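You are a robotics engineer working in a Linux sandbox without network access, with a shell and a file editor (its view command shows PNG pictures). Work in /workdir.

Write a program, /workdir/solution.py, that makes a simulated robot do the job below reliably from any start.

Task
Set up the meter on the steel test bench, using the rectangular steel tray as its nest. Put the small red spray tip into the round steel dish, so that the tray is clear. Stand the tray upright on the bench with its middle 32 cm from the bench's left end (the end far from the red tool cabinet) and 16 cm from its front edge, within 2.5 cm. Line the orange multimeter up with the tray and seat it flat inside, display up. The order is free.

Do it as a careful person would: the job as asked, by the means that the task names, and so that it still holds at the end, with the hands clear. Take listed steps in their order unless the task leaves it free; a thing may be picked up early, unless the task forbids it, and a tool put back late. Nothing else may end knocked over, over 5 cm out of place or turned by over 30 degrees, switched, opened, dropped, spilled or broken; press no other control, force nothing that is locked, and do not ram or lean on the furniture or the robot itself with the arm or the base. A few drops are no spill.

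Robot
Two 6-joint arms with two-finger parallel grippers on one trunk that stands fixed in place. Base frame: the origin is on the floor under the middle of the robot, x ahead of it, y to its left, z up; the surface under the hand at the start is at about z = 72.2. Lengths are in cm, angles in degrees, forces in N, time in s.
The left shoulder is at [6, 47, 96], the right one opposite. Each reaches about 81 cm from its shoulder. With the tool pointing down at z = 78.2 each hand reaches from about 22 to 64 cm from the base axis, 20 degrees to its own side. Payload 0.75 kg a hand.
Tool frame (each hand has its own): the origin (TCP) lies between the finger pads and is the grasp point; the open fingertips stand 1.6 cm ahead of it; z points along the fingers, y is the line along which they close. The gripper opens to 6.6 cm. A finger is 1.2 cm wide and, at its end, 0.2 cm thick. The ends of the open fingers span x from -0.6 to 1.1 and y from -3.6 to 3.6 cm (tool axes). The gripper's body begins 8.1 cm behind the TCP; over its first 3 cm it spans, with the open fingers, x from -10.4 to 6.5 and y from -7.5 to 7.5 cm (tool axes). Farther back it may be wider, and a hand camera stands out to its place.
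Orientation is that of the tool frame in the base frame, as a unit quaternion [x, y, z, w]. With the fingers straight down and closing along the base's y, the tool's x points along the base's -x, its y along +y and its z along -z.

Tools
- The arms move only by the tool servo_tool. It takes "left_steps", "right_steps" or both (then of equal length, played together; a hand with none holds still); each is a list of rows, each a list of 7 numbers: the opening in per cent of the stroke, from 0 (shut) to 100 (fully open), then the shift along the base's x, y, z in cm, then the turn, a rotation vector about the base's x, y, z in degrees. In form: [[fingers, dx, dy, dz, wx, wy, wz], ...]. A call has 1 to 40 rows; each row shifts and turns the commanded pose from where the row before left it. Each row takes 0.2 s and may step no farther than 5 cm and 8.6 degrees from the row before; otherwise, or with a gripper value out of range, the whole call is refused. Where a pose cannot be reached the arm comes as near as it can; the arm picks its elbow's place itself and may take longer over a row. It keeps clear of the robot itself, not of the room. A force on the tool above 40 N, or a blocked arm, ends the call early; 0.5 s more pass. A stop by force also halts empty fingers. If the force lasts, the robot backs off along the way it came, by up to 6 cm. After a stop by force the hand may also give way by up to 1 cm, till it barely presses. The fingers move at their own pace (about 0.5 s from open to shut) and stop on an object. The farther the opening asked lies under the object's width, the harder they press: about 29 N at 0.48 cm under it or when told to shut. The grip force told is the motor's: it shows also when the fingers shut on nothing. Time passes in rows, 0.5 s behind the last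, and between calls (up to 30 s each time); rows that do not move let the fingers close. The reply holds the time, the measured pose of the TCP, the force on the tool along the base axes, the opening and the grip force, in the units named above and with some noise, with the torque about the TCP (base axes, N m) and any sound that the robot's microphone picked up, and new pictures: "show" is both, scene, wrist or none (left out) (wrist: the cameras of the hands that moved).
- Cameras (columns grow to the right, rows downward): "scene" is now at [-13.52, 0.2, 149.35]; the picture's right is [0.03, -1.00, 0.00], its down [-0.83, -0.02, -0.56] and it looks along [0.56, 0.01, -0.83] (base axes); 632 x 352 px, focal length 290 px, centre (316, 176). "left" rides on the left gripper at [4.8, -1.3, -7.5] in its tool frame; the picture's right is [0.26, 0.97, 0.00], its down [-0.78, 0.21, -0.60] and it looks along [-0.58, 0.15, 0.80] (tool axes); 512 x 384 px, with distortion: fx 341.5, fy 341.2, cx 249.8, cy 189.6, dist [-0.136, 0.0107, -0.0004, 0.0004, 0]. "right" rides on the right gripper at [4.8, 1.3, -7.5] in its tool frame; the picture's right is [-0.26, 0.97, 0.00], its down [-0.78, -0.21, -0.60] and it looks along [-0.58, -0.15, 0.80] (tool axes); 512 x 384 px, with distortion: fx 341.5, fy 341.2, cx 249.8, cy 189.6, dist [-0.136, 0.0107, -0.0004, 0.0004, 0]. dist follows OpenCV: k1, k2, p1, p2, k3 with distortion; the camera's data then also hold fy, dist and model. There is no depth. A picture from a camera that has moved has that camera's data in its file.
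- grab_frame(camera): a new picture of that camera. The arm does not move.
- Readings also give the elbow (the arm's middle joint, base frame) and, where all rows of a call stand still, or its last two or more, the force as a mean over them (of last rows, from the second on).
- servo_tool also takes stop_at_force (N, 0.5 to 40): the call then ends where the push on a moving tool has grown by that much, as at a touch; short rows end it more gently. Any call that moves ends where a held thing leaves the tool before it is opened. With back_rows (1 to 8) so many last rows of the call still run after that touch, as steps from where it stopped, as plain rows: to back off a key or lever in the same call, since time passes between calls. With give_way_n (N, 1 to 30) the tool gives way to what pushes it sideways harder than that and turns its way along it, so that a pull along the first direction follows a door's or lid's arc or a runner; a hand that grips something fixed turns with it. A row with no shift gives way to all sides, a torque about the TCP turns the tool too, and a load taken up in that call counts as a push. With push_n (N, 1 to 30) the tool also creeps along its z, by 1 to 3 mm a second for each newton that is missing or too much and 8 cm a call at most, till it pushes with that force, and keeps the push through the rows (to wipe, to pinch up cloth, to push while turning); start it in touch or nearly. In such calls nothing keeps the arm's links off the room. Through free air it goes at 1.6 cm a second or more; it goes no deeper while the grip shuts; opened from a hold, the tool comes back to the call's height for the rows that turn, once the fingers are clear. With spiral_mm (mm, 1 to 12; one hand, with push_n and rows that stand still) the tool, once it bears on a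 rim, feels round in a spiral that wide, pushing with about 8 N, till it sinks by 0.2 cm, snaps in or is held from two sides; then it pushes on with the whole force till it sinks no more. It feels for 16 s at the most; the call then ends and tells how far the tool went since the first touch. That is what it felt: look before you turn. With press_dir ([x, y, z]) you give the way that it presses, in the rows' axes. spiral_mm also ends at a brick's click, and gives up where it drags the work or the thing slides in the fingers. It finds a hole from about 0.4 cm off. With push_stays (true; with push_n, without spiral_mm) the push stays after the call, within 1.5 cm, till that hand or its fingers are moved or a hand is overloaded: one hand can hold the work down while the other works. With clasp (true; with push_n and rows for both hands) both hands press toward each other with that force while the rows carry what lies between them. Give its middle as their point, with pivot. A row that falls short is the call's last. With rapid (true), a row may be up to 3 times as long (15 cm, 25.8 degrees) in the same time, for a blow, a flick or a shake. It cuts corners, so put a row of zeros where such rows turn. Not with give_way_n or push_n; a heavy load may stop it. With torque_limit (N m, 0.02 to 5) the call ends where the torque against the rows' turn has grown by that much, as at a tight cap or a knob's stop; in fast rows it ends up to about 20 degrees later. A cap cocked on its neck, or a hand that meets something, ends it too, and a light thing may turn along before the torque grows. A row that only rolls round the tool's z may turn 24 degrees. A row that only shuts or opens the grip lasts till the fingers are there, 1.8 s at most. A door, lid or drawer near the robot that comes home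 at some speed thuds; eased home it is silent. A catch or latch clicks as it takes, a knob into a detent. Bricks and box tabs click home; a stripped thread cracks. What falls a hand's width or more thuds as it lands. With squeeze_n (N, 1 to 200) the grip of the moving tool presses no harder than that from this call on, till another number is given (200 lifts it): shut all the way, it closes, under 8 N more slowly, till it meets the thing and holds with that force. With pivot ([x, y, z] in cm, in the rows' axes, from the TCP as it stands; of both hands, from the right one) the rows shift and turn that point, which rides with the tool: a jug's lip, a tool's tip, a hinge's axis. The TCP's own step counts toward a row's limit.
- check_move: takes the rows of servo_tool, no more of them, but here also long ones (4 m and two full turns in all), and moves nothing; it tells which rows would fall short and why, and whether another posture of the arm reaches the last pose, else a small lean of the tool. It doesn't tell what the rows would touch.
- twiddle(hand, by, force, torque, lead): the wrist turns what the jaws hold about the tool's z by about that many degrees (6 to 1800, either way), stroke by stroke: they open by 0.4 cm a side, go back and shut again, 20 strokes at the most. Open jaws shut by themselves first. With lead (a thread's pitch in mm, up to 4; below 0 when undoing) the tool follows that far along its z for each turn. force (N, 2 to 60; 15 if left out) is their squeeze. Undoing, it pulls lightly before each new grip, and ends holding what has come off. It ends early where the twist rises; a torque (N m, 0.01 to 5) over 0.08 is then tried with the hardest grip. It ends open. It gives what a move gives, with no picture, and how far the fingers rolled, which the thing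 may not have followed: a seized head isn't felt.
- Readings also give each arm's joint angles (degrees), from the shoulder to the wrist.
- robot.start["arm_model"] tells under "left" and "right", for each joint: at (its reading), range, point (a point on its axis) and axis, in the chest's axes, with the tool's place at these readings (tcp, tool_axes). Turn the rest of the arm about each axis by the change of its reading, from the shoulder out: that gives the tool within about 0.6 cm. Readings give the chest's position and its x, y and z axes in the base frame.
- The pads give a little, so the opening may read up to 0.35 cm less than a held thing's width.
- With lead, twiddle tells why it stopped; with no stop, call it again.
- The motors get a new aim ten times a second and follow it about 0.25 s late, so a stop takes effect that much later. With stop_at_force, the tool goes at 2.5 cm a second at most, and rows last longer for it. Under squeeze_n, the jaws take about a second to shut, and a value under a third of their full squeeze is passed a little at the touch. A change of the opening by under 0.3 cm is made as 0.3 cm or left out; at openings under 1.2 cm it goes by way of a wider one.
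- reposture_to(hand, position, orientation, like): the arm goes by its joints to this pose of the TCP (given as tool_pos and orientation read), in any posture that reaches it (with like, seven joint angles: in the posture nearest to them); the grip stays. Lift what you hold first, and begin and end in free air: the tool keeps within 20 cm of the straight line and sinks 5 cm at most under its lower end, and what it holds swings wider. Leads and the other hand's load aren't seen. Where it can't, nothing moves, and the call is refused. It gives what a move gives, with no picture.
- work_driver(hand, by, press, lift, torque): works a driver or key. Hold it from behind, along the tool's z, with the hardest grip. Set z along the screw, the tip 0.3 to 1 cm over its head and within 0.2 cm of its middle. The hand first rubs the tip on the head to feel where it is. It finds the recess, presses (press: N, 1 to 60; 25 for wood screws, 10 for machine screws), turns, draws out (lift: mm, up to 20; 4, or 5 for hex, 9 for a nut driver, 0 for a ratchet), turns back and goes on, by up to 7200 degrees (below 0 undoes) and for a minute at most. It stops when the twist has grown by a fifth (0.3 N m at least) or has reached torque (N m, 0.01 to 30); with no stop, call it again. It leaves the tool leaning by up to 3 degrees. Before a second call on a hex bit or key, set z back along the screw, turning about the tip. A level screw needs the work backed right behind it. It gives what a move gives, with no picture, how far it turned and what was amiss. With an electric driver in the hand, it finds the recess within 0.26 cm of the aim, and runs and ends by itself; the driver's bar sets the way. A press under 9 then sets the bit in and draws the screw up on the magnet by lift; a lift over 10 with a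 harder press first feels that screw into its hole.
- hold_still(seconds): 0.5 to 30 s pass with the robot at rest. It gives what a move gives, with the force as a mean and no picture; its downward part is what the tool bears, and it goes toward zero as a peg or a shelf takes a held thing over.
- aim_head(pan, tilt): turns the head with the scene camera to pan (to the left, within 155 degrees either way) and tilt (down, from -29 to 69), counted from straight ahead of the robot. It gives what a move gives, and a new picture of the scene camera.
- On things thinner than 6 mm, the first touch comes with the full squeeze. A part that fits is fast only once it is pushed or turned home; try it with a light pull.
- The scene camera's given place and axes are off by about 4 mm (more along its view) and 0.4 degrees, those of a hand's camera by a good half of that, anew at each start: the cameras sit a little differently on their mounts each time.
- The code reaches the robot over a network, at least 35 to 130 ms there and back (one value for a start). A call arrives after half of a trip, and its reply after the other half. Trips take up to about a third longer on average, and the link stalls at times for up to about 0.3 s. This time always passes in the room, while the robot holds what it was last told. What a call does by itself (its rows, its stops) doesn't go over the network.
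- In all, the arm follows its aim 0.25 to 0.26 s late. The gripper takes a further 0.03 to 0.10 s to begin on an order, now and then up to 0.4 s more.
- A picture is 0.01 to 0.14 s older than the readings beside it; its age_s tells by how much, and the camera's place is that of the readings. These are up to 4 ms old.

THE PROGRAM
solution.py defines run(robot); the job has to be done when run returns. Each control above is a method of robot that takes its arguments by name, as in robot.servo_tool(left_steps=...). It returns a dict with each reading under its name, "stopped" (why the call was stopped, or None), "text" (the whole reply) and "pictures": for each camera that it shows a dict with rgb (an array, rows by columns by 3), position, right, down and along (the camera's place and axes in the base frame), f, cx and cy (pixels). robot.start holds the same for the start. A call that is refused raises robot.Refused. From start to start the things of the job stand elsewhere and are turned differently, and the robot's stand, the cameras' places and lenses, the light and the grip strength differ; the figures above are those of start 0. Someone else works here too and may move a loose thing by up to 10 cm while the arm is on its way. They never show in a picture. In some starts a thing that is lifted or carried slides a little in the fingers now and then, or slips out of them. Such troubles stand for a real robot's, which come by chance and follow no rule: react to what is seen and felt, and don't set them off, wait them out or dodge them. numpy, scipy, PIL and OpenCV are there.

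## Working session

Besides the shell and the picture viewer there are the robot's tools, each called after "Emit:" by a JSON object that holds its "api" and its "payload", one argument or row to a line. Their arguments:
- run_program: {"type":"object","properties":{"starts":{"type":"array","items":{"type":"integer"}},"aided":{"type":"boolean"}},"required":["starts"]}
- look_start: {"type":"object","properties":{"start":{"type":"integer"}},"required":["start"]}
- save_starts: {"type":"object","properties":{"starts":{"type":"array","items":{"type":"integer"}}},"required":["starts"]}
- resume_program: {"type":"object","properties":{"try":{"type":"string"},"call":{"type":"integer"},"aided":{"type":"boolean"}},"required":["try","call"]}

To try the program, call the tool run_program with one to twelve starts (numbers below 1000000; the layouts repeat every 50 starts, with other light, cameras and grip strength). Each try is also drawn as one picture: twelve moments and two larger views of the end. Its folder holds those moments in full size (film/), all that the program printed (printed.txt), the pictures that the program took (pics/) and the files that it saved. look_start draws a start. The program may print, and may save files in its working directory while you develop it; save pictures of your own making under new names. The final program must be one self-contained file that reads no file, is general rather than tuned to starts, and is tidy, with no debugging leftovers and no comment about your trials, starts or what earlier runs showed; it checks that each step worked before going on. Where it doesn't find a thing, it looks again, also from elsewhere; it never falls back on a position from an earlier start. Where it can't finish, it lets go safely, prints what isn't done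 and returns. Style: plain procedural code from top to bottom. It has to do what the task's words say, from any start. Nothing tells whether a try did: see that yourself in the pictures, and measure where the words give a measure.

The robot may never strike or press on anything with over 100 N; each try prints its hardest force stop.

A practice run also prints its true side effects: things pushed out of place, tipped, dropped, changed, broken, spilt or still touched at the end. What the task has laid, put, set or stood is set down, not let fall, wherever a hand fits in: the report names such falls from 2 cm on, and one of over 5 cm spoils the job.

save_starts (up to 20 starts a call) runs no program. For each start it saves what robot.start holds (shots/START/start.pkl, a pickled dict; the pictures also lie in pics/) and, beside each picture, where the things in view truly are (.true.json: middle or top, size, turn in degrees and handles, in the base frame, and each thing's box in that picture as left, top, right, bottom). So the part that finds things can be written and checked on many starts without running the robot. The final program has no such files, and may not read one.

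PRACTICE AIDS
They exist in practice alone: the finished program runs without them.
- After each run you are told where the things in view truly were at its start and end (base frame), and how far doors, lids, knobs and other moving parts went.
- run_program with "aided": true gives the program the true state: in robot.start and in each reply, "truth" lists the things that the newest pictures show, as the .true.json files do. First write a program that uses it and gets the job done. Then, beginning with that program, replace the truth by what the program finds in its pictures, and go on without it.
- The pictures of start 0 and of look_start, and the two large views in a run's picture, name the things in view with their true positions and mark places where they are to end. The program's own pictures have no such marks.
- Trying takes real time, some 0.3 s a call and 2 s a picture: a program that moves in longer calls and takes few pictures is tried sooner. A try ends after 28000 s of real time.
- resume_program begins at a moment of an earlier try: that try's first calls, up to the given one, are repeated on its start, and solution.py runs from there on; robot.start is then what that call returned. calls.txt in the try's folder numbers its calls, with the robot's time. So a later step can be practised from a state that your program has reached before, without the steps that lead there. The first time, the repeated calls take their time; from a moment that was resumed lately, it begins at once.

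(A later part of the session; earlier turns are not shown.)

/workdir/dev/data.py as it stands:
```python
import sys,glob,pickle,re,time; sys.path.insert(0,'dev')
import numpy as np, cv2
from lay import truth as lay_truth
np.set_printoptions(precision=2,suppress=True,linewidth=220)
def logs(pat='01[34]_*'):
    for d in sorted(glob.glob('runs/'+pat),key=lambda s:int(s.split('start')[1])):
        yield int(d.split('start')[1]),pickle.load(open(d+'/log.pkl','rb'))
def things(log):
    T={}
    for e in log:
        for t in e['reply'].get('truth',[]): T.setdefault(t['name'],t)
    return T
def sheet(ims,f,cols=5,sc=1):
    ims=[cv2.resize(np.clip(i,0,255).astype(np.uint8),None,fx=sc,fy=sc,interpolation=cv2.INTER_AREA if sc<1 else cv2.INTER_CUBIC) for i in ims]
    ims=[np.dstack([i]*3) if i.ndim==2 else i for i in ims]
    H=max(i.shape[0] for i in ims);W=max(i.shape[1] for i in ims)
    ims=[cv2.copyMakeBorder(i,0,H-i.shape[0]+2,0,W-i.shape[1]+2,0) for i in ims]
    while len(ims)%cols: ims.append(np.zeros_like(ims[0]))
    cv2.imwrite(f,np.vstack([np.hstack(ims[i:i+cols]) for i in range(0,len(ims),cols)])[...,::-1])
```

Emit:
{"api": "run_program", "payload": {
  "starts": [13,26],
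  "aided": true
}}

```text
start 13: the program ran to its end; ended at 225 s after 111 calls; force stops 0; side effects: none; picture: runs/017_start13/film.png
truly, at the start (base frame, cm): red spray tip middle [40.2, 22.0, 74.0], turned -90.0 degrees; parts dish top [56.3, 4.3, 73.6], turned 105.0 degrees; steel drip tray middle [40.2, 22.0, 73.9], turned -90.0 degrees; the steel test bench top [42.0, 15.0, 72.2], turned -90.0 degrees; orange multimeter middle [31.0, -12.3, 75.0], turned 78.0 degrees; drip tray top [40.2, 22.0, 72.6], turned -90.0 degrees; steel parts dish middle [56.3, 4.3, 74.3], turned 105.0 degrees; brass hose nipple middle [27.0, -36.2, 73.9], turned -50.0 degrees; black spray gun middle [53.5, -23.7, 73.8], turned -80.0 degrees; brass hose union middle [44.2, -39.4, 73.7], turned -110.0 degrees; black filter housing middle [70.2, -18.3, 76.6], turned -90.0 degrees
truly, at the end (base frame, cm): red spray tip middle [55.2, 6.2, 75.0], turned -36.0 degrees; parts dish top [56.3, 4.3, 73.6], turned 105.0 degrees; steel drip tray middle [36.9, 10.3, 73.9], turned -92.0 degrees; the steel test bench top [42.0, 15.0, 72.2], turned -90.0 degrees; orange multimeter middle [30.7, -12.1, 75.0], turned 87.0 degrees; drip tray top [36.9, 10.3, 72.6], turned -92.0 degrees; motor shaft middle [32.8, -59.4, 83.5], turned to 0.0 degrees (shut 0.0, open 360.0); brass hose nipple middle [27.0, -36.2, 73.9], turned -50.0 degrees; brass hose union middle [44.2, -39.4, 73.7], turned -110.0 degrees
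truly, parts that move: motor shaft turns from 0 (shut) to 360 (open) degrees: 0 at the start, 0 to 0 on the way, 0 at the end
.    0.05 -0.04  0.63  0.    0.  ] width 10.07 [('y tip', [55.2, 6.2, 75.0], -36.0, 0), (' tray', [36.9, 10.3, 73.9], -92.0, 0), ('meter', [33.2, -2.3, 79.1], 87.0, 2), (' dish', [56.3, 4.3, 74.3], 105.0, 0)]
   #104 ('l', array([ 0.09, -0.05,  0.01]), array([ 90.,  34., -26.]), 29) ('r', array([-0.11, -0.06, -0.13]), array([ 99.,  40., -44.]), 16)
   carry [-0.02  0.07  0.06  0.98  0.    0.  ] width 10.04 [('y tip', [55.2, 6.2, 75.0], -36.0, 0), (' tray', [36.9, 10.3, 73.9], -92.0, 0), ('meter', [32.4, -5.6, 79.2], 88.0, 2), (' dish', [56.3, 4.3, 74.3], 105.0, 0)]
   #105 ('l', array([ 0.13,  0.02, -0.12]), array([ 87.,  31., -20.]), 28) ('r', array([0.05, 0.04, 0.11]), array([ 99.,  42., -48.]), 17)
   carry [-0.11 -0.02  0.01  0.33  0.    0.  ] width 10.06 [('y tip', [55.2, 6.2, 75.0], -36.0, 0), (' tray', [36.9, 10.3, 73.9], -92.0, 0), ('meter', [31.5, -8.9, 79.1], 88.0, 2), (' dish', [56.3, 4.3, 74.3], 105.0, 0)]
   #106 ('l', array([ 0.17,  0.04, -0.01]), array([ 84.,  30., -14.]), 30) ('r', array([-0.01,  0.03, -0.09]), array([ 97.,  45., -52.]), 16)
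   carry [-0.1  -0.02  0.05  1.03  0.    0.  ] width 10.04 [('y tip', [55.2, 6.2, 75.0], -36.0, 0), (' tray', [36.9, 10.3, 73.9], -92.0, 0), ('meter', [30.8, -12.2, 79.2], 89.0, 2), (' dish', [56.3, 4.3, 74.3], 105.0, 0)]
   #107 ('l', array([ 0.02, -0.02,  0.12]), array([ 88.,  29., -18.]), 32) ('r', array([-0.22, -0.08, -0.01]), array([101.,  45., -58.]), 24)
   carry [ 0.08  0.06 -0.05  1.37  0.    0.  ] width 9.99 [('y tip', [55.2, 6.2, 75.0], -36.0, 0), (' tray', [36.9, 10.3, 73.9], -92.0, 0), ('meter', [30.9, -12.1, 77.0], 90.0, 2), (' dish', [56.3, 4.3, 74.3], 105.0, 0)]
   #108 ('l', array([ 0.13, -0.07, -0.13]), array([ 91.,  29., -22.]), 40) ('r', array([ 0.14, -0.11, -0.1 ]), array([105.,  46., -62.]), 29)
   carry [-0.18  0.1   0.12  0.06  0.    0.  ] width 9.97 [('y tip', [55.2, 6.2, 75.0], -36.0, 0), (' tray', [36.9, 10.3, 73.9], -92.0, 0), ('meter', [30.7, -12.1, 75.0], 88.0, 0), (' dish', [56.3, 4.3, 74.3], 105.0, 0)]
   #109 ('l', array([-0.29,  0.05, -0.11]), array([ 92.,  30., -23.]), 20) ('r', array([-0.03, -0.14,  0.13]), array([103.,  47., -62.]), 15)
   #110 ('l', array([-0.25, -0.01, -0.01]), array([ 82.,  32., -14.]), 19) ('r', array([ 0.08, -0.12,  0.08]), array([ 90.,  48., -49.]), 15)
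== done False
   #111 ('l', array([-0.04, -0.01,  0.13]), array([ 3., 88.,  8.]), 9) ('r', array([-0.13, -0.01,  0.19]), array([ 2., 92., 21.]), 9)
Not done: the meter is not seated in the tray

start 26: the program ran to its end; ended at 177 s after 71 calls; force stops 3, the hardest at 40 N; side effects: none; picture: runs/017_start26/film.png
truly, at the start (base frame, cm): red spray tip middle [37.0, 13.3, 74.0], turned -90.0 degrees; parts dish top [57.0, -8.5, 73.6], turned -156.0 degrees; steel drip tray middle [37.0, 13.3, 73.9], turned -90.0 degrees; the steel test bench top [42.0, 10.0, 72.2], turned -90.0 degrees; orange multimeter middle [33.2, -18.1, 75.0], turned 3.0 degrees; drip tray top [37.0, 13.3, 72.6], turned -90.0 degrees; steel parts dish middle [57.0, -8.5, 74.3], turned -156.0 degrees; brass hose nipple middle [27.0, -41.2, 73.9], turned -50.0 degrees; black spray gun middle [50.3, -32.4, 73.8], turned -80.0 degrees
truly, at the end (base frame, cm): red spray tip middle [56.8, -8.7, 75.0], turned -128.0 degrees; parts dish top [57.0, -8.5, 73.6], turned -156.0 degrees; steel drip tray middle [36.8, 5.8, 73.9], turned -90.0 degrees; the steel test bench top [42.0, 10.0, 72.2], turned -90.0 degrees; orange multimeter middle [36.8, -15.8, 75.0], turned 83.0 degrees; drip tray top [36.8, 5.8, 72.6], turned -90.0 degrees; brass hose nipple middle [27.0, -41.2, 73.9], turned -50.0 degrees; motor shaft middle [32.8, -64.4, 83.5], turned to 0.0 degrees (shut 0.0, open 360.0); brass hose union middle [41.0, -48.1, 73.7], turned -110.0 degrees; black spray gun middle [50.3, -32.4, 73.8], turned -80.0 degrees
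truly, parts that move: motor shaft turns from 0 (shut) to 360 (open) degrees: 0 at the start, 0 to 0 on the way, 0 at the end
', array([-0.1 , -0.18,  0.33]), array([ 1., 42., 41.]), 8)
   #53 ('l', array([-0.09, -0.41,  0.27]), array([ 1., 51., 48.]), 19)
   #54 ('l', array([-0.16, -0.28,  0.06]), array([ 1., 50., 48.]), 18)
   tray width 0.25
   #56 ('l', array([-0.04, -0.4 ,  0.26]), array([ 1., 57., 48.]), 10)
== done True
   #57 ('l', array([-0.08, -0.27, -0.32]), array([ 2., 89.,  8.]), 9)
   meter [ 36.82 -15.11  72.2   84.41   0.     0.  ] 1.0 1.0
   tray [36.55  5.95 72.2  91.59  0.    0.  ] 0.5813352419859078
   dish [57.01 -8.16] 0.54023945
   tip [36.5  6. ] 4.428428
== t 141.7 [] {'goal': array([36.61,  5.86, 72.2 , 89.  ,  0.  ,  0.  ]), 'meter': array([ 36.82, -15.12,  72.2 ,  84.44,   0.  ,   0.  ]), 'tray': array([36.55,  5.95, 72.2 , 91.59,  0.  ,  0.  ]), 'dish': array([57.01, -8.16, 72.2 ,  3.4 , -0.  ,  0.  ]), 'tip': array([36.48,  5.96])} [('y tip', [36.8, 5.6, 74.0], -90.0, 0), (' tray', [36.8, 5.8, 73.9], -90.0, 0), ('meter', [36.8, -15.8, 75.0], 83.0, 0)]
   plan_tip (np.float64(0.5911341075960079), 'right', 5.4, (array([36.48,  5.96, 72.6 ]), np.float64(75.06508160074415), 27)) (np.float64(0.3672920614439445), (array([57.01, -8.16, 74.  ]), np.float64(37.274671813005355), 27))
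   #59 ('r', array([-0.05,  0.15, -0.12]), array([ 1., 56.,  1.]), 4)
   observe right tray [ 0.29 -0.21  0.02 -3.65  0.5  -0.13] view 0.73 found 1.00 chi 5.1 [0.08 0.08 0.36 0.44 0.68 0.55]
   tip [36.5  6. ] 5.5535145
   #60 ('r', array([-0.06, -0.11, -0.  ]), array([ 18.,  33., -34.]), 8)
   tip [36.5  6. ] 6.277094
   #61 ('r', array([0.07, 0.23, 0.04]), array([ 18.,  32., -33.]), 20)
   tip [36.5  6. ] 6.5357676
   #62 ('r', array([-0.04, -0.  , -0.2 ]), array([ 18.,  32., -32.]), 23)
   tip width 2.64
   #64 ('r', array([ 0.21, -0.  ,  0.18]), array([ 16.,  36., -30.]), 24)
   tip width 2.64
   #65 ('r', array([-0.05,  0.12, -0.  ]), array([-6., 37., 14.]), 24)
   tip width 2.64
   dish [ 37.14 -34.67] 0.35608816
   #66 ('r', array([-0.3 , -0.03, -0.04]), array([-27.,  44., 105.]), 16)
   tip width 2.64
   dish [56.78 -8.46] 0.5374279
   #67 ('r', array([ 0.04,  0.14, -0.22]), array([ 1., 39., -2.]), 26)
   tip width 2.64
   dish [57.06 -8.13] 0.6456187
   #68 ('r', array([ 0.02,  0.02, -0.1 ]), array([ 2., 36., -2.]), 22)
   #70 ('r', array([-0.21, -0.06,  0.23]), array([ 2., 36., -2.]), 25)
   tip [57.5 -8. ] 6.45712
== done True
   #71 ('r', array([-0.24,  0.06, -0.64]), array([ 1., 95., 15.]), 14)
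Not done: the tip is not in the dish; the meter is not seated in the tray
```

```bash
cd /workdir; ls; ls src dev runs; wc -l src/*.py solution.py; cat dev/build.py; cat dev/S.py
```

```text
dev
pics
runs
shots
solution.py
src
src_v0
start0
viz
dev:
S.py
act.py
act_old.py
ba.pkl
ba.py
ba2.py
build.py
cal.pkl
camerr.py
chk.py
data.py
devhead.py
ex1.py
ex2.py
ex3.py
ex4.py
ex5.py
ex6.py
ex7.py
ex8.py
ex9.py
fitj.py
fitj2.py
fitj3.py
fitk.py
id1.py
id2.pkl
id2.py
id3.py
id4.py
k2.py
k3.py
k4.py
k5.py
k6.py
kin.py
lay.py
lib.py
list.py
mont.py
see.py
see2.py
t1.py
t2.py
traycases.pkl
v1.py
v10.py
v11.py
v2.py
v3.py
v4.py
v5.py
v6.py
v7.py
v8.py
v9.py
w1.py
w2.py
w3.py
w4.py
w5.py
w6.py
w7.py

runs:
003_start1
004_start1
005_start1
005_start16
006_start10
006_start24
006_start7
007_start25
008_start25
009_start25
010_start25
011_start12
011_start25
011_start3
012_start25
013_start0
013_start2
013_start3
013_start4
014_start1
014_start13
014_start17
014_start19
014_start20
014_start22
014_start26
014_start6
014_start7
014_start9
015_start13
016_start13
017_start13
017_start26

src:
a_see.py
b_arm.py
c_plan.py
d_job.py
   389 src/a_see.py
   268 src/b_arm.py
   222 src/c_plan.py
   403 src/d_job.py
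  1282 solution.py
  2564 total
import sys,re,glob
def source(dev=True,extra=None):
    s=''.join(open(f).read() for f in sorted(glob.glob('/workdir/src/[a-d]_*.py')))
    if extra: s+=open(extra).read()
    if not dev: s=''.join(l for l in s.splitlines(True) if '# DEV' not in l)
    return s
if __name__=='__main__':
    a=sys.argv[1:]
    s=source('final' not in a,next((x for x in a if x.endswith('.py')),None))
    compile(s,'solution.py','exec'); open('/workdir/solution.py','w').write(s); print(len(s.splitlines()),'lines')
import sys; sys.path.insert(0,'/workdir/dev')
from build import source as _source
open('/tmp/_sol.py','w').write(_source())
exec(compile(_source(),'/tmp/_sol.py','exec'))
from data import logs,things,sheet
class Fake:
    def __init__(s,start): s.start=start
def tp(t): return flat_pose(t['centre'],t['yaw'])
```

```bash
cd /workdir; cat src/a_see.py
```

```text
"""Sets up the multimeter in the steel tray.

The tray is carried to its place by one wall and the red tip is put into the dish. The meter is wider than a
gripper opens, so both hands clasp it between their lower fingertips, turn it if need be, and seat it.
Before each step the head camera surveys the bench; the hand cameras then refine what it found.
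Poses of things are [x, y, z of the underside, heading of the short axis, tilt about x, tilt about y].
"""
import cv2
import numpy as np
from numpy.linalg import norm
from scipy.spatial.transform import Rotation as Rot
import copy, pickle, time  # DEV
LOG = []  # DEV
np.set_printoptions(precision=2, suppress=True, linewidth=220)  # DEV

BENCH_Z = 72.2
BENCH_DEPTH = 57.5                       # the robot's platform hides the front edge, so it is reckoned from the back
FROM_LEFT, FROM_FRONT = 32.0, 16.0
METER = np.array([4.9, 8.0, 5.6])        # half width, half length, height
PLATE = np.array([3.8, 6.83, 4.65])      # the meter's dark face: half width, half length, height
DISPLAY = np.array([3.05, 2.5, 5.97])    # half width, from, to
TRAY = np.array([6.48, 8.98, 3.5])       # half width, half length, height
DISH = np.array([7.4, 7.4, 4.2])
TRAY_FLOOR, DISH_FLOOR = 0.4, 1.4
PLATFORM = np.array([18.7, 78.0, 84.0])  # the robot's own platform: front, underside, top
GRID = np.stack(np.meshgrid(np.arange(0, 95, 0.5), np.arange(-80, 70, 0.5), indexing="ij"), -1)
UP = np.array([0.0, 0.0, 1.0])
FLAT = np.array([1, 1, 1e-3, 1, 1e-3, 1e-3])


# ---------------------------------------------------------------- geometry

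def unit(v):
    return v / (norm(v, axis=-1, keepdims=True) + 1e-12)


def heading(degrees):
    angle = np.radians(degrees)
    return np.stack([np.cos(angle), np.sin(angle), 0 * angle], -1)


def bearing(v):
    return np.degrees(np.arctan2(v[..., 1], v[..., 0]))


def wrap(degrees, period=360):
    return (degrees + period / 2) % period - period / 2


def spin(vector):
    return cv2.Rodrigues(np.array(vector, float))[0]


def spin_of(matrix):
    return Rot.from_matrix(matrix).as_rotvec()


def axes_of(degrees):
    return np.array([heading(degrees)[:2], heading(degrees + 90)[:2]])


def at_height(xy, height):
    return np.concatenate([xy, np.full(xy.shape[:-1] + (1,), BENCH_Z + height)], -1)


def flat_pose(xy, turn=0.0):
    return np.array([xy[0], xy[1], BENCH_Z, turn, 0, 0], float)


def place(points, pose, pivot=None):
    """Model points at one pose or many; the tilt turns about pivot."""
    many = pose.reshape(-1, 6)
    zero = np.zeros(len(many))
    turn = Rot.from_rotvec(np.c_[zero, zero, many[:, 3]], degrees=True).as_matrix()
    tilt = Rot.from_rotvec(np.c_[many[:, 4:6], zero], degrees=True).as_matrix()
    about = many[:, None, :3] if pivot is None else pivot
    out = (points @ turn.transpose(0, 2, 1) + many[:, None, :3] - about) @ tilt.transpose(0, 2, 1) + about
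    return out.reshape(pose.shape[:-1] + points.shape)


def outline(half_x, y0, y1, z, spacing, radius=0.01):
    """Points along a rectangle with rounded corners, and their outward normals."""
    corners = np.array([[-half_x, y0, z], [half_x, y0, z], [half_x, y1, z], [-half_x, y1, z]])
    points = np.vstack([np.linspace(a, b, max(2, int(norm(b - a) / spacing)) + 2)[1:-1]
                        for a, b in zip(corners, np.roll(corners, -1, 0))])
    core = np.clip(points, corners[0] + [radius, radius, 0], corners[2] - [radius, radius, 0])
    normals = unit(points - core)
    return core + radius * normals, normals


def beyond(xy, pose, size):
    """How far points lie outside a thing's footprint; below zero inside it."""
    over = np.abs((xy[..., :2] - pose[:2]) @ axes_of(pose[3]).T) - size[:2] + 1.5
    return norm(np.maximum(over, 0), axis=-1) + np.minimum(over.max(-1), 0) - 1.5


def disc(radius):
    return cv2.getStructuringElement(cv2.MORPH_ELLIPSE, (int(4 * radius) + 1,) * 2)


# ---------------------------------------------------------------- pictures

def project(pic, points):
    q = (points - pic["position"]) @ np.array([pic["right"], pic["down"], pic["along"]]).T
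    depth = np.maximum(q[..., 2], 0.5)
    x, y = q[..., 0] / depth, q[..., 1] / depth
    if "dist" in pic:
        k1, k2, p1, p2 = pic["dist"][:4]
        r = np.minimum(x * x + y * y, 2.0)
        s = 1 + k1 * r + k2 * r * r
        x, y = x * s + 2 * p1 * x * y + p2 * (r + 2 * x * x), y * s + p1 * (r + 2 * y * y) + 2 * p2 * x * y
    return np.stack([pic["cx"] + pic["f"] * x, pic["cy"] + pic.get("fy", pic["f"]) * y], -1)


def sample(image, pixels):
    """Bilinear values of an image at any array of pixels."""
    flat = pixels.reshape(-1, 2).astype(np.float32)
    n = len(flat)
    flat = np.vstack([flat, np.zeros((-n % 512, 2), np.float32)]).reshape(-1, 512, 2)
    out = cv2.remap(image, flat, None, cv2.INTER_LINEAR, borderMode=cv2.BORDER_CONSTANT, borderValue=0)
    return out.reshape((-1,) + image.shape[2:])[:n].reshape(pixels.shape[:-1] + image.shape[2:])


def read(pic, layers, points):
    """The values of each layer where a picture shows these points."""
    return np.moveaxis(sample(np.dstack(layers).astype(np.float32), project(pic, points)), -1, 0)


def blur(image, sigma):
    return cv2.GaussianBlur(image.astype(np.float32), (0, 0), sigma)


def lightness(pic, sigma):
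    return blur(np.log(pic["rgb"].mean(2) + 8.0), sigma)


def orangeness(pic):
    r, g, b = blur(pic["rgb"], 0.6).transpose(2, 0, 1)
    hue = (g - b) / np.maximum(r - b, 1)
    vivid = np.clip(((r - b) / (r + g + b + 25) - 0.17) / 0.12, 0, 1)
    return vivid * np.clip((hue - 0.2) / 0.15, 0, 1) * np.clip((0.95 - hue) / 0.15, 0, 1)


def redness(pic):
    r, g, b = blur(pic["rgb"], 0.6).transpose(2, 0, 1)
    hue = (g - b) / np.maximum(r - b, 1)
    return np.clip(((r - g) / (r + g + 20) - 0.14) / 0.12, 0, 1) * np.clip((0.4 - hue) / 0.15, 0, 1)


def against_bench(pic):
    """How much lighter and how much bluer than the bench each pixel of a scene picture is."""
    logs = blur(np.log(pic["rgb"] + 8.0), 0.7)
    middle = read(pic, [logs, pic["free"]], at_height(GRID[66:120, 110:210], 0))
    logs -= np.median(middle[:3, middle[3] > 0.99], axis=1)
    return logs.mean(2), logs[..., 2] - logs[..., 0]


def without(pic, pose, size, margin=0.3):
    """A picture in which a thing no longer counts as free view."""
    ring = outline(size[0] + margin, -size[1] - margin, size[1] + margin, 0, 1.0, 1.5)[0]
    points = place(np.vstack([ring, ring + UP * min(size[2], PLATE[2])]), pose)
    points = points[(points - pic["position"]) @ pic["along"] > 1]
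    free = pic["free"].copy()
    if len(points) > 2:
        cv2.fillConvexPoly(free, cv2.convexHull(project(pic, points).astype(np.int32)), 0)
    return dict(pic, free=free)


# ---------------------------------------------------------------- fitting models

def search(score, guess, spread, rounds=9, count=900):
    """Cross-entropy search for the pose with the best score."""
    rng = np.random.default_rng(0)
    poses = guess + rng.normal(size=(3 * count, 6)) * spread
    for k in range(rounds):
        value = score(poses) - 0.006 * (((poses - guess) / spread) ** 2).sum(1)
        best = poses[np.argsort(-value)[:40]]
        step = (best[rng.integers(0, 40, count)] - best[rng.integers(0, 40, count)]) * 0.5
        step += rng.normal(size=(count, 6)) * spread * 0.1 * 0.7 ** k
        poses = np.vstack([best, best[rng.integers(0, 20, count)] + step])
    return best[0], score(best[:1])[0]


def scan(score, places, turns):
    """The best pose near the best of many places, and its score."""
    poses = np.vstack([np.c_[at_height(places, 0), np.tile([turn, 0, 0], (len(places), 1))] for turn in turns])
    values = np.concatenate([score(part) for part in np.array_split(poses, len(poses) // 4000 + 1)])
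    found = []
    for _ in range(6):
        best = poses[values.argmax()]
        values[norm(poses[:, :2] - best[:2], axis=1) < 3] = -9
        found.append(search(score, best, FLAT * [1.5, 1.5, 1, 8, 1, 1], 6, 200))
    return max(found, key=lambda pair: pair[1])


def fit_edges(pic, points, normals, respond, pose, guess, spread, pivot, reaches):
    """Draws a model's edges onto the picture's. Gives the pose, its covariance, the share of the edges
    in view, and the share of these that were found."""
    tangents = np.cross(UP, normals)
    for reach in reaches:
        at = project(pic, place(points, pose, pivot))
        across = unit(project(pic, place(points + 0.02 * tangents, pose, pivot)) - at)[:, ::-1] * [1, -1]
        across *= np.sign(((project(pic, place(points + 0.02 * normals, pose, pivot)) - at) * across).sum(1))[:, None]
        offsets = np.arange(-reach - 1, reach + 1.01, 0.25)
        pixels = at[:, None] + offsets[:, None] * across[:, None]
        strength = respond(pixels)
        free = sample(pic["free"], pixels).min(1) > 0.99
        peak = (strength * np.exp(-0.5 * (offsets / (1.2 * reach)) ** 2)).argmax(1)
        top = strength[np.arange(len(peak)), peak]
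        near = np.clip(strength - 0.6 * top[:, None], 0, None) * (np.abs(offsets - offsets[peak, None]) < 1.6)
        target = at + ((near * offsets).sum(1) / (near.sum(1) + 1e-9))[:, None] * across
        found = free & (top > 1)
        for _ in range(4):
            trial = project(pic, place(points, pose + np.vstack([np.zeros(6), 0.01 * np.eye(6)]), pivot))
            miss = ((trial - target) * across).sum(-1)
            slope = (miss[1:] - miss[0]).T / 0.01
            weight = found * np.minimum(top / 3, 1) / (1 + (miss[0] / max(0.3 * reach, 0.5)) ** 2) ** 2
            firmness = slope.T @ (slope * weight[:, None])
            pull = slope.T @ (weight * miss[0]) + (pose - guess) / spread ** 2
            pose = pose - np.linalg.solve(firmness + np.diag(1 / spread ** 2), pull)
    return {"pose": pose, "doubt": np.linalg.inv(firmness / 4 + np.diag(0.1 / spread ** 2)), "view": free.mean(),
            "found": (found & (np.abs(miss[0]) < 1.2)).sum() / max(free.sum(), 1)}


def fit_meter(pic, guess, spread, pivot=None):
    """Fits the meter near a guess: first by its colours, then by the edges of its face and display."""
    scale = pic["f"] / norm(guess[:3] - pic["position"])
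    orange = blur(orangeness(pic), max(0.5, 0.25 * scale))
    light = blur(np.log(pic["rgb"][..., 1] + 10.0), max(0.5, 0.25 * scale))
    toward = unit(pic["position"] - guess[:3]) @ spin(UP * np.radians(guess[3]))
    ring, out = outline(METER[0] - 0.3, 0.3 - METER[1], METER[1] - 0.3, 3.4, 1.6)
    ring = ring[out @ toward > -0.35]
    face = np.array([[x, y, PLATE[2]] for x in (-3.1, -1, 1, 3.1) for y in (-6.1, -3.5, -1, 1.7)])
    glass = np.array([[x, y, PLATE[2]] for x in (-2.4, -0.8, 0.8, 2.4) for y in (3.1, 4.2, 5.3)])
    around, out = outline(METER[0] + 1, -METER[1] - 1, METER[1] + 1, 2.2, 2.5)
    around[:, 2] -= 2 * np.clip(out @ toward, 0, 1)
    probes, parts = np.vstack([ring, face, glass, around]), np.cumsum([len(ring), len(face), len(glass)])
    layers = np.dstack([orange * pic["free"], light * pic["free"], pic["free"]])

    def score(poses):
        r, f, g, a = (part.sum(1).T for part in np.split(sample(layers, project(pic, place(probes, poses, pivot))), parts, 1))
        contrast = np.clip(g[1] / (g[2] + 0.01) - f[1] / (f[2] + 0.01), -1, 1.3) * np.minimum(g[2] / 6, 1) * np.minimum(f[2] / 6, 1)
        return r[0] / (0.7 * r[2] + 0.3 * len(ring)) + 0.5 * contrast - f[0] / len(face) - g[0] / len(glass) - a[0] / len(around)

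    pose, _ = search(score, guess, spread)
    toward = unit(pic["position"] - pose[:3]) @ spin(UP * np.radians(pose[3]))
    plate, plate_out = outline(PLATE[0], -PLATE[1], PLATE[1], PLATE[2], 0.5)
    plate[plate_out @ toward > 0, 2] -= 0.2
    glass, glass_out = outline(*DISPLAY, PLATE[2] + 0.02, 0.4)
    red, green = blur(pic["rgb"][..., 0], 0.6), blur(pic["rgb"][..., 1], 0.6)

    def respond(pixels):
        return np.gradient(np.vstack([sample(red, pixels[:len(plate)]), -sample(green, pixels[len(plate):])]), axis=1)

    reach = max(2.0, 0.6 * scale)
    return fit_edges(pic, np.vstack([plate, glass]), np.vstack([plate_out, glass_out]), respond,
                     pose, guess, spread, pivot, np.maximum([reach, reach / 2, reach / 4, 0], 1.5))


def fit_vessel(pic, size, guess, spread, pivot=None):
    """Fits the tray or the dish near a guess in a hand's picture, by its thin bright rim and the foot of its far wall."""
    scale = pic["f"] / norm(guess[:3] - pic["position"])
    light = lightness(pic, 1.0)
    rim, out = outline(size[0], -size[1], size[1], size[2] - 0.03, 0.4, 1.5 if size is TRAY else size[0] - 0.01)
    far = (unit(place(rim, guess) - pic["position"]) * place(out, guess * [0, 0, 0, 1, 0, 0])).sum(1) > 0.25
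    foot = (rim - 0.55 * out - (size[2] - 0.7) * UP)[far][::2]
    probes, weights = np.vstack([rim[::2], foot]), np.r_[np.ones(len(rim[::2])), np.full(len(foot), 0.8)]
    edges = np.clip(np.hypot(*np.gradient(light)) / 0.03, 0, 1) + np.clip((light - lightness(pic, 3.0)) / 0.06, 0, 1)
    free = cv2.erode(pic["free"], np.ones((7, 7)))
    layers = np.dstack([blur(edges, 0.12 * scale) * free, free])

    def score(poses):
        value, seen = np.average(sample(layers, project(pic, place(probes, poses, pivot))), 1, weights).T
        return value / (0.7 * seen + 0.3)

    def respond(pixels):
        profile = cv2.blur(sample(light, pixels), (1, 3))
        padded = np.pad(profile, ((0, 0), (10, 10)), "edge")
        before, after = padded[:, :-20], padded[:, 20:]
        return np.maximum(profile - (before + after) / 2, 0) / 0.03 + np.abs(after - before) / 0.2

    pose, _ = search(score, guess, spread)
    return fit_edges(pic, rim, out, respond, pose, guess, spread, pivot, [max(4, 0.3 * scale), 3.5, 3])


# ---------------------------------------------------------------- finding things

def find_bench(pic):
    """The bench's turn and how far out its back edge and its left end lie, or None. Beyond them it is paler."""
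    light, blue = against_bench(pic)

    def steps(turn, along, across, axis):
        grid = np.stack(np.meshgrid(along, across, indexing="ij"), -1) @ axes_of(turn)
        pale, free = np.moveaxis(read(pic, [light + 2 * blue, pic["free"]], at_height(grid, 0)), axis + 1, 1)
        inside = np.clip((0.6 - np.abs(pale[:-7])) / 0.3, 0, 1) * free[:-7] * free[7:]
        return (np.clip(pale[7:] - pale[5:-2], -0.5, 0.5) * inside).mean(1)

    along, across, turns = np.arange(50, 105, 0.25), np.arange(-10, 70, 0.25), np.arange(-10, 10.1, 0.25)
    backs = np.array([steps(turn, along, across[:160], 0) for turn in turns])
    k, edge = np.unravel_index(backs.argmax(), backs.shape)
    lefts = steps(turns[k], along[edge + 6] - np.arange(2, 26, 0.5), across, 1)
    if min(backs.max(), lefts.max()) < 0.06:
        return None
    return {"turn": turns[k], "back": along[edge + 6], "left": across[lefts.argmax() + 6]}


def on_bench(bench, xy, margin):
    along, across = np.moveaxis(xy[..., :2] @ axes_of(bench["turn"]).T, -1, 0)
    return (np.abs(bench["back"] - BENCH_DEPTH / 2 - along) < BENCH_DEPTH / 2 - margin) & (across < bench["left"] - margin)


def find_meter(pic, bench):
    """The meter's pose anywhere on the bench, or None."""
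    orange, free = read(pic, [orangeness(pic), pic["free"]], at_height(GRID, 3))
    ring = cv2.circle(np.zeros((41, 41), np.float32), (20, 20), 13, 1, 10)
    middle = GRID.reshape(-1, 2)[(cv2.filter2D(orange * free, -1, ring) * on_bench(bench, GRID, 0)).argmax()]
    for spread in (FLAT * [3, 3, 1, 45, 1, 1], np.array([3, 3, 1.5, 45, 10, 10])):
        fits = [fit_meter(pic, flat_pose(middle, turn), spread) for turn in range(0, 360, 60)]
        fit = max(fits, key=lambda fit: fit["found"] * fit["view"] ** 0.5)
        print("   meter", fit["pose"], fit["view"], fit["found"])  # DEV
        if fit["view"] > 0.4 and fit["found"] > 0.8:
            return fit["pose"]
    return None


def find_tray(pic, bench):
    """The tray's pose in a scene picture, or None: its walls are darker than the bench and its plain floor."""
    dark = (lightness(pic, 2.5) - lightness(pic, 0.7)) / 0.12 * cv2.erode(pic["free"], np.ones((3, 3)))
    layers = np.clip(np.dstack([dark, np.abs(dark)]), -1, 1)
    rim, out = outline(TRAY[0] - 0.1, 0.1 - TRAY[1], TRAY[1] - 0.1, 2.7, 2.0)
    floor = np.array([[x, y, TRAY[2]] for x in (-3.5, 0, 3.5) for y in (-6, -3, 3, 6)])
    probes = np.vstack([rim, rim - 1.2 * UP, floor])

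    def score(poses):
        values = sample(layers, project(pic, place(probes, poses)))
        toward = unit(pic["position"] - poses[:, :3])
        facing = np.abs((place(out, poses * [0, 0, 0, 1, 0, 0]) * toward[:, None]).sum(-1))
        weight = np.tile(np.minimum(facing + 0.1, 0.35), 2)
        return (values[:, :2 * len(rim), 0] * weight).sum(1) / weight.sum(1) - 0.7 * values[:, 2 * len(rim):, 1].mean(1)

    places = np.stack(np.meshgrid(np.arange(22, 72, 0.8), np.arange(-25, 50, 0.8)), -1)
    pose, value = scan(score, places[on_bench(bench, places, 4)], np.arange(0, 180, 7.5))
    print("   tray", pose, value)  # DEV
    return pose if value > 0.22 else None


def find_dish(pic, bench):
    """The dish's pose in a scene picture, or None: its inside is brighter than all that lies round it."""
    layers = np.dstack([lightness(pic, 0.7), pic["free"]])
    ring = heading(np.arange(0, 360, 12))
    probes = np.vstack([ring * (DISH[0] + d) for d in (-1.8, -0.5, 0.8, 2.6)]) + UP * DISH[2]

    def score(poses):
        light, free = sample(layers, project(pic, place(probes, poses))).reshape(-1, 4, len(ring), 2).T
        step = np.clip(light[:, :2] - light[:, 2:].max(1, keepdims=True), -0.1, 0.35).mean(1)
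        return (step * free.min(1)).sum(0) / np.maximum(free.min(1).sum(0), 18) / 0.35

    places = GRID[44::2, 80::2]
    pose, value = scan(score, places[on_bench(bench, places, 5)], [0])
    print("   dish", pose[:2], value)  # DEV
    return pose if value > 0.28 else None


def find_tip(pic, bench):
    """Where the red disc of the tip lies, or None: a small round red patch with nothing red or black round it."""
    light = lightness(pic, 0.7)
    black = light < np.median(light[pic["free"] > 0]) - 0.9
    red, black = read(pic, [redness(pic) * pic["free"], black * pic["free"]], at_height(GRID, TRAY_FLOOR + 0.3))
    ring = np.float32(disc(3.5) - np.pad(disc(2), 3))
    value = cv2.filter2D(red, -1, np.float32(disc(1.5))) / 4 - cv2.filter2D(red + 0.4 * black, -1, ring) / 4
    value *= on_bench(bench, GRID, 0)
    middle = GRID.reshape(-1, 2)[value.argmax()]
    print("   tip", middle, value.max())  # DEV
    if value.max() < 1.0:
        return None
    fine = middle + np.stack(np.meshgrid(*[np.arange(-2.5, 2.51, 0.1)] * 2), -1)
    red = read(pic, [redness(pic), pic["free"]], at_height(fine, TRAY_FLOOR + 0.55))[0]
    hull = cv2.moments(cv2.convexHull(fine[red > 0.5 * red.max()].astype(np.float32)))
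    return np.array([hull["m10"], hull["m01"]]) / hull["m00"] if hull["m00"] > 0.5 else None


def clutter_heights(pic):
    """Heights over the grid of the dark and the coloured things, each taken to be about as tall as it is wide."""
    light, blue, free = read(pic, [*against_bench(pic), pic["free"]], at_height(GRID, 1))
    dark = np.uint8((blue > 0.16) & (light < 0.5) & (free > 0.9))
    heights = cv2.morphologyEx(dark | ((blue < -0.16) & (free > 0.9)), cv2.MORPH_OPEN, disc(0.5)) * np.float32(3.6)
    heights[cv2.morphologyEx(dark, cv2.MORPH_OPEN, disc(3.5)) > 0] = 9
    heights[cv2.dilate(cv2.morphologyEx(dark, cv2.MORPH_OPEN, disc(5.5)), disc(3)) > 0] = 30
    return heights
```

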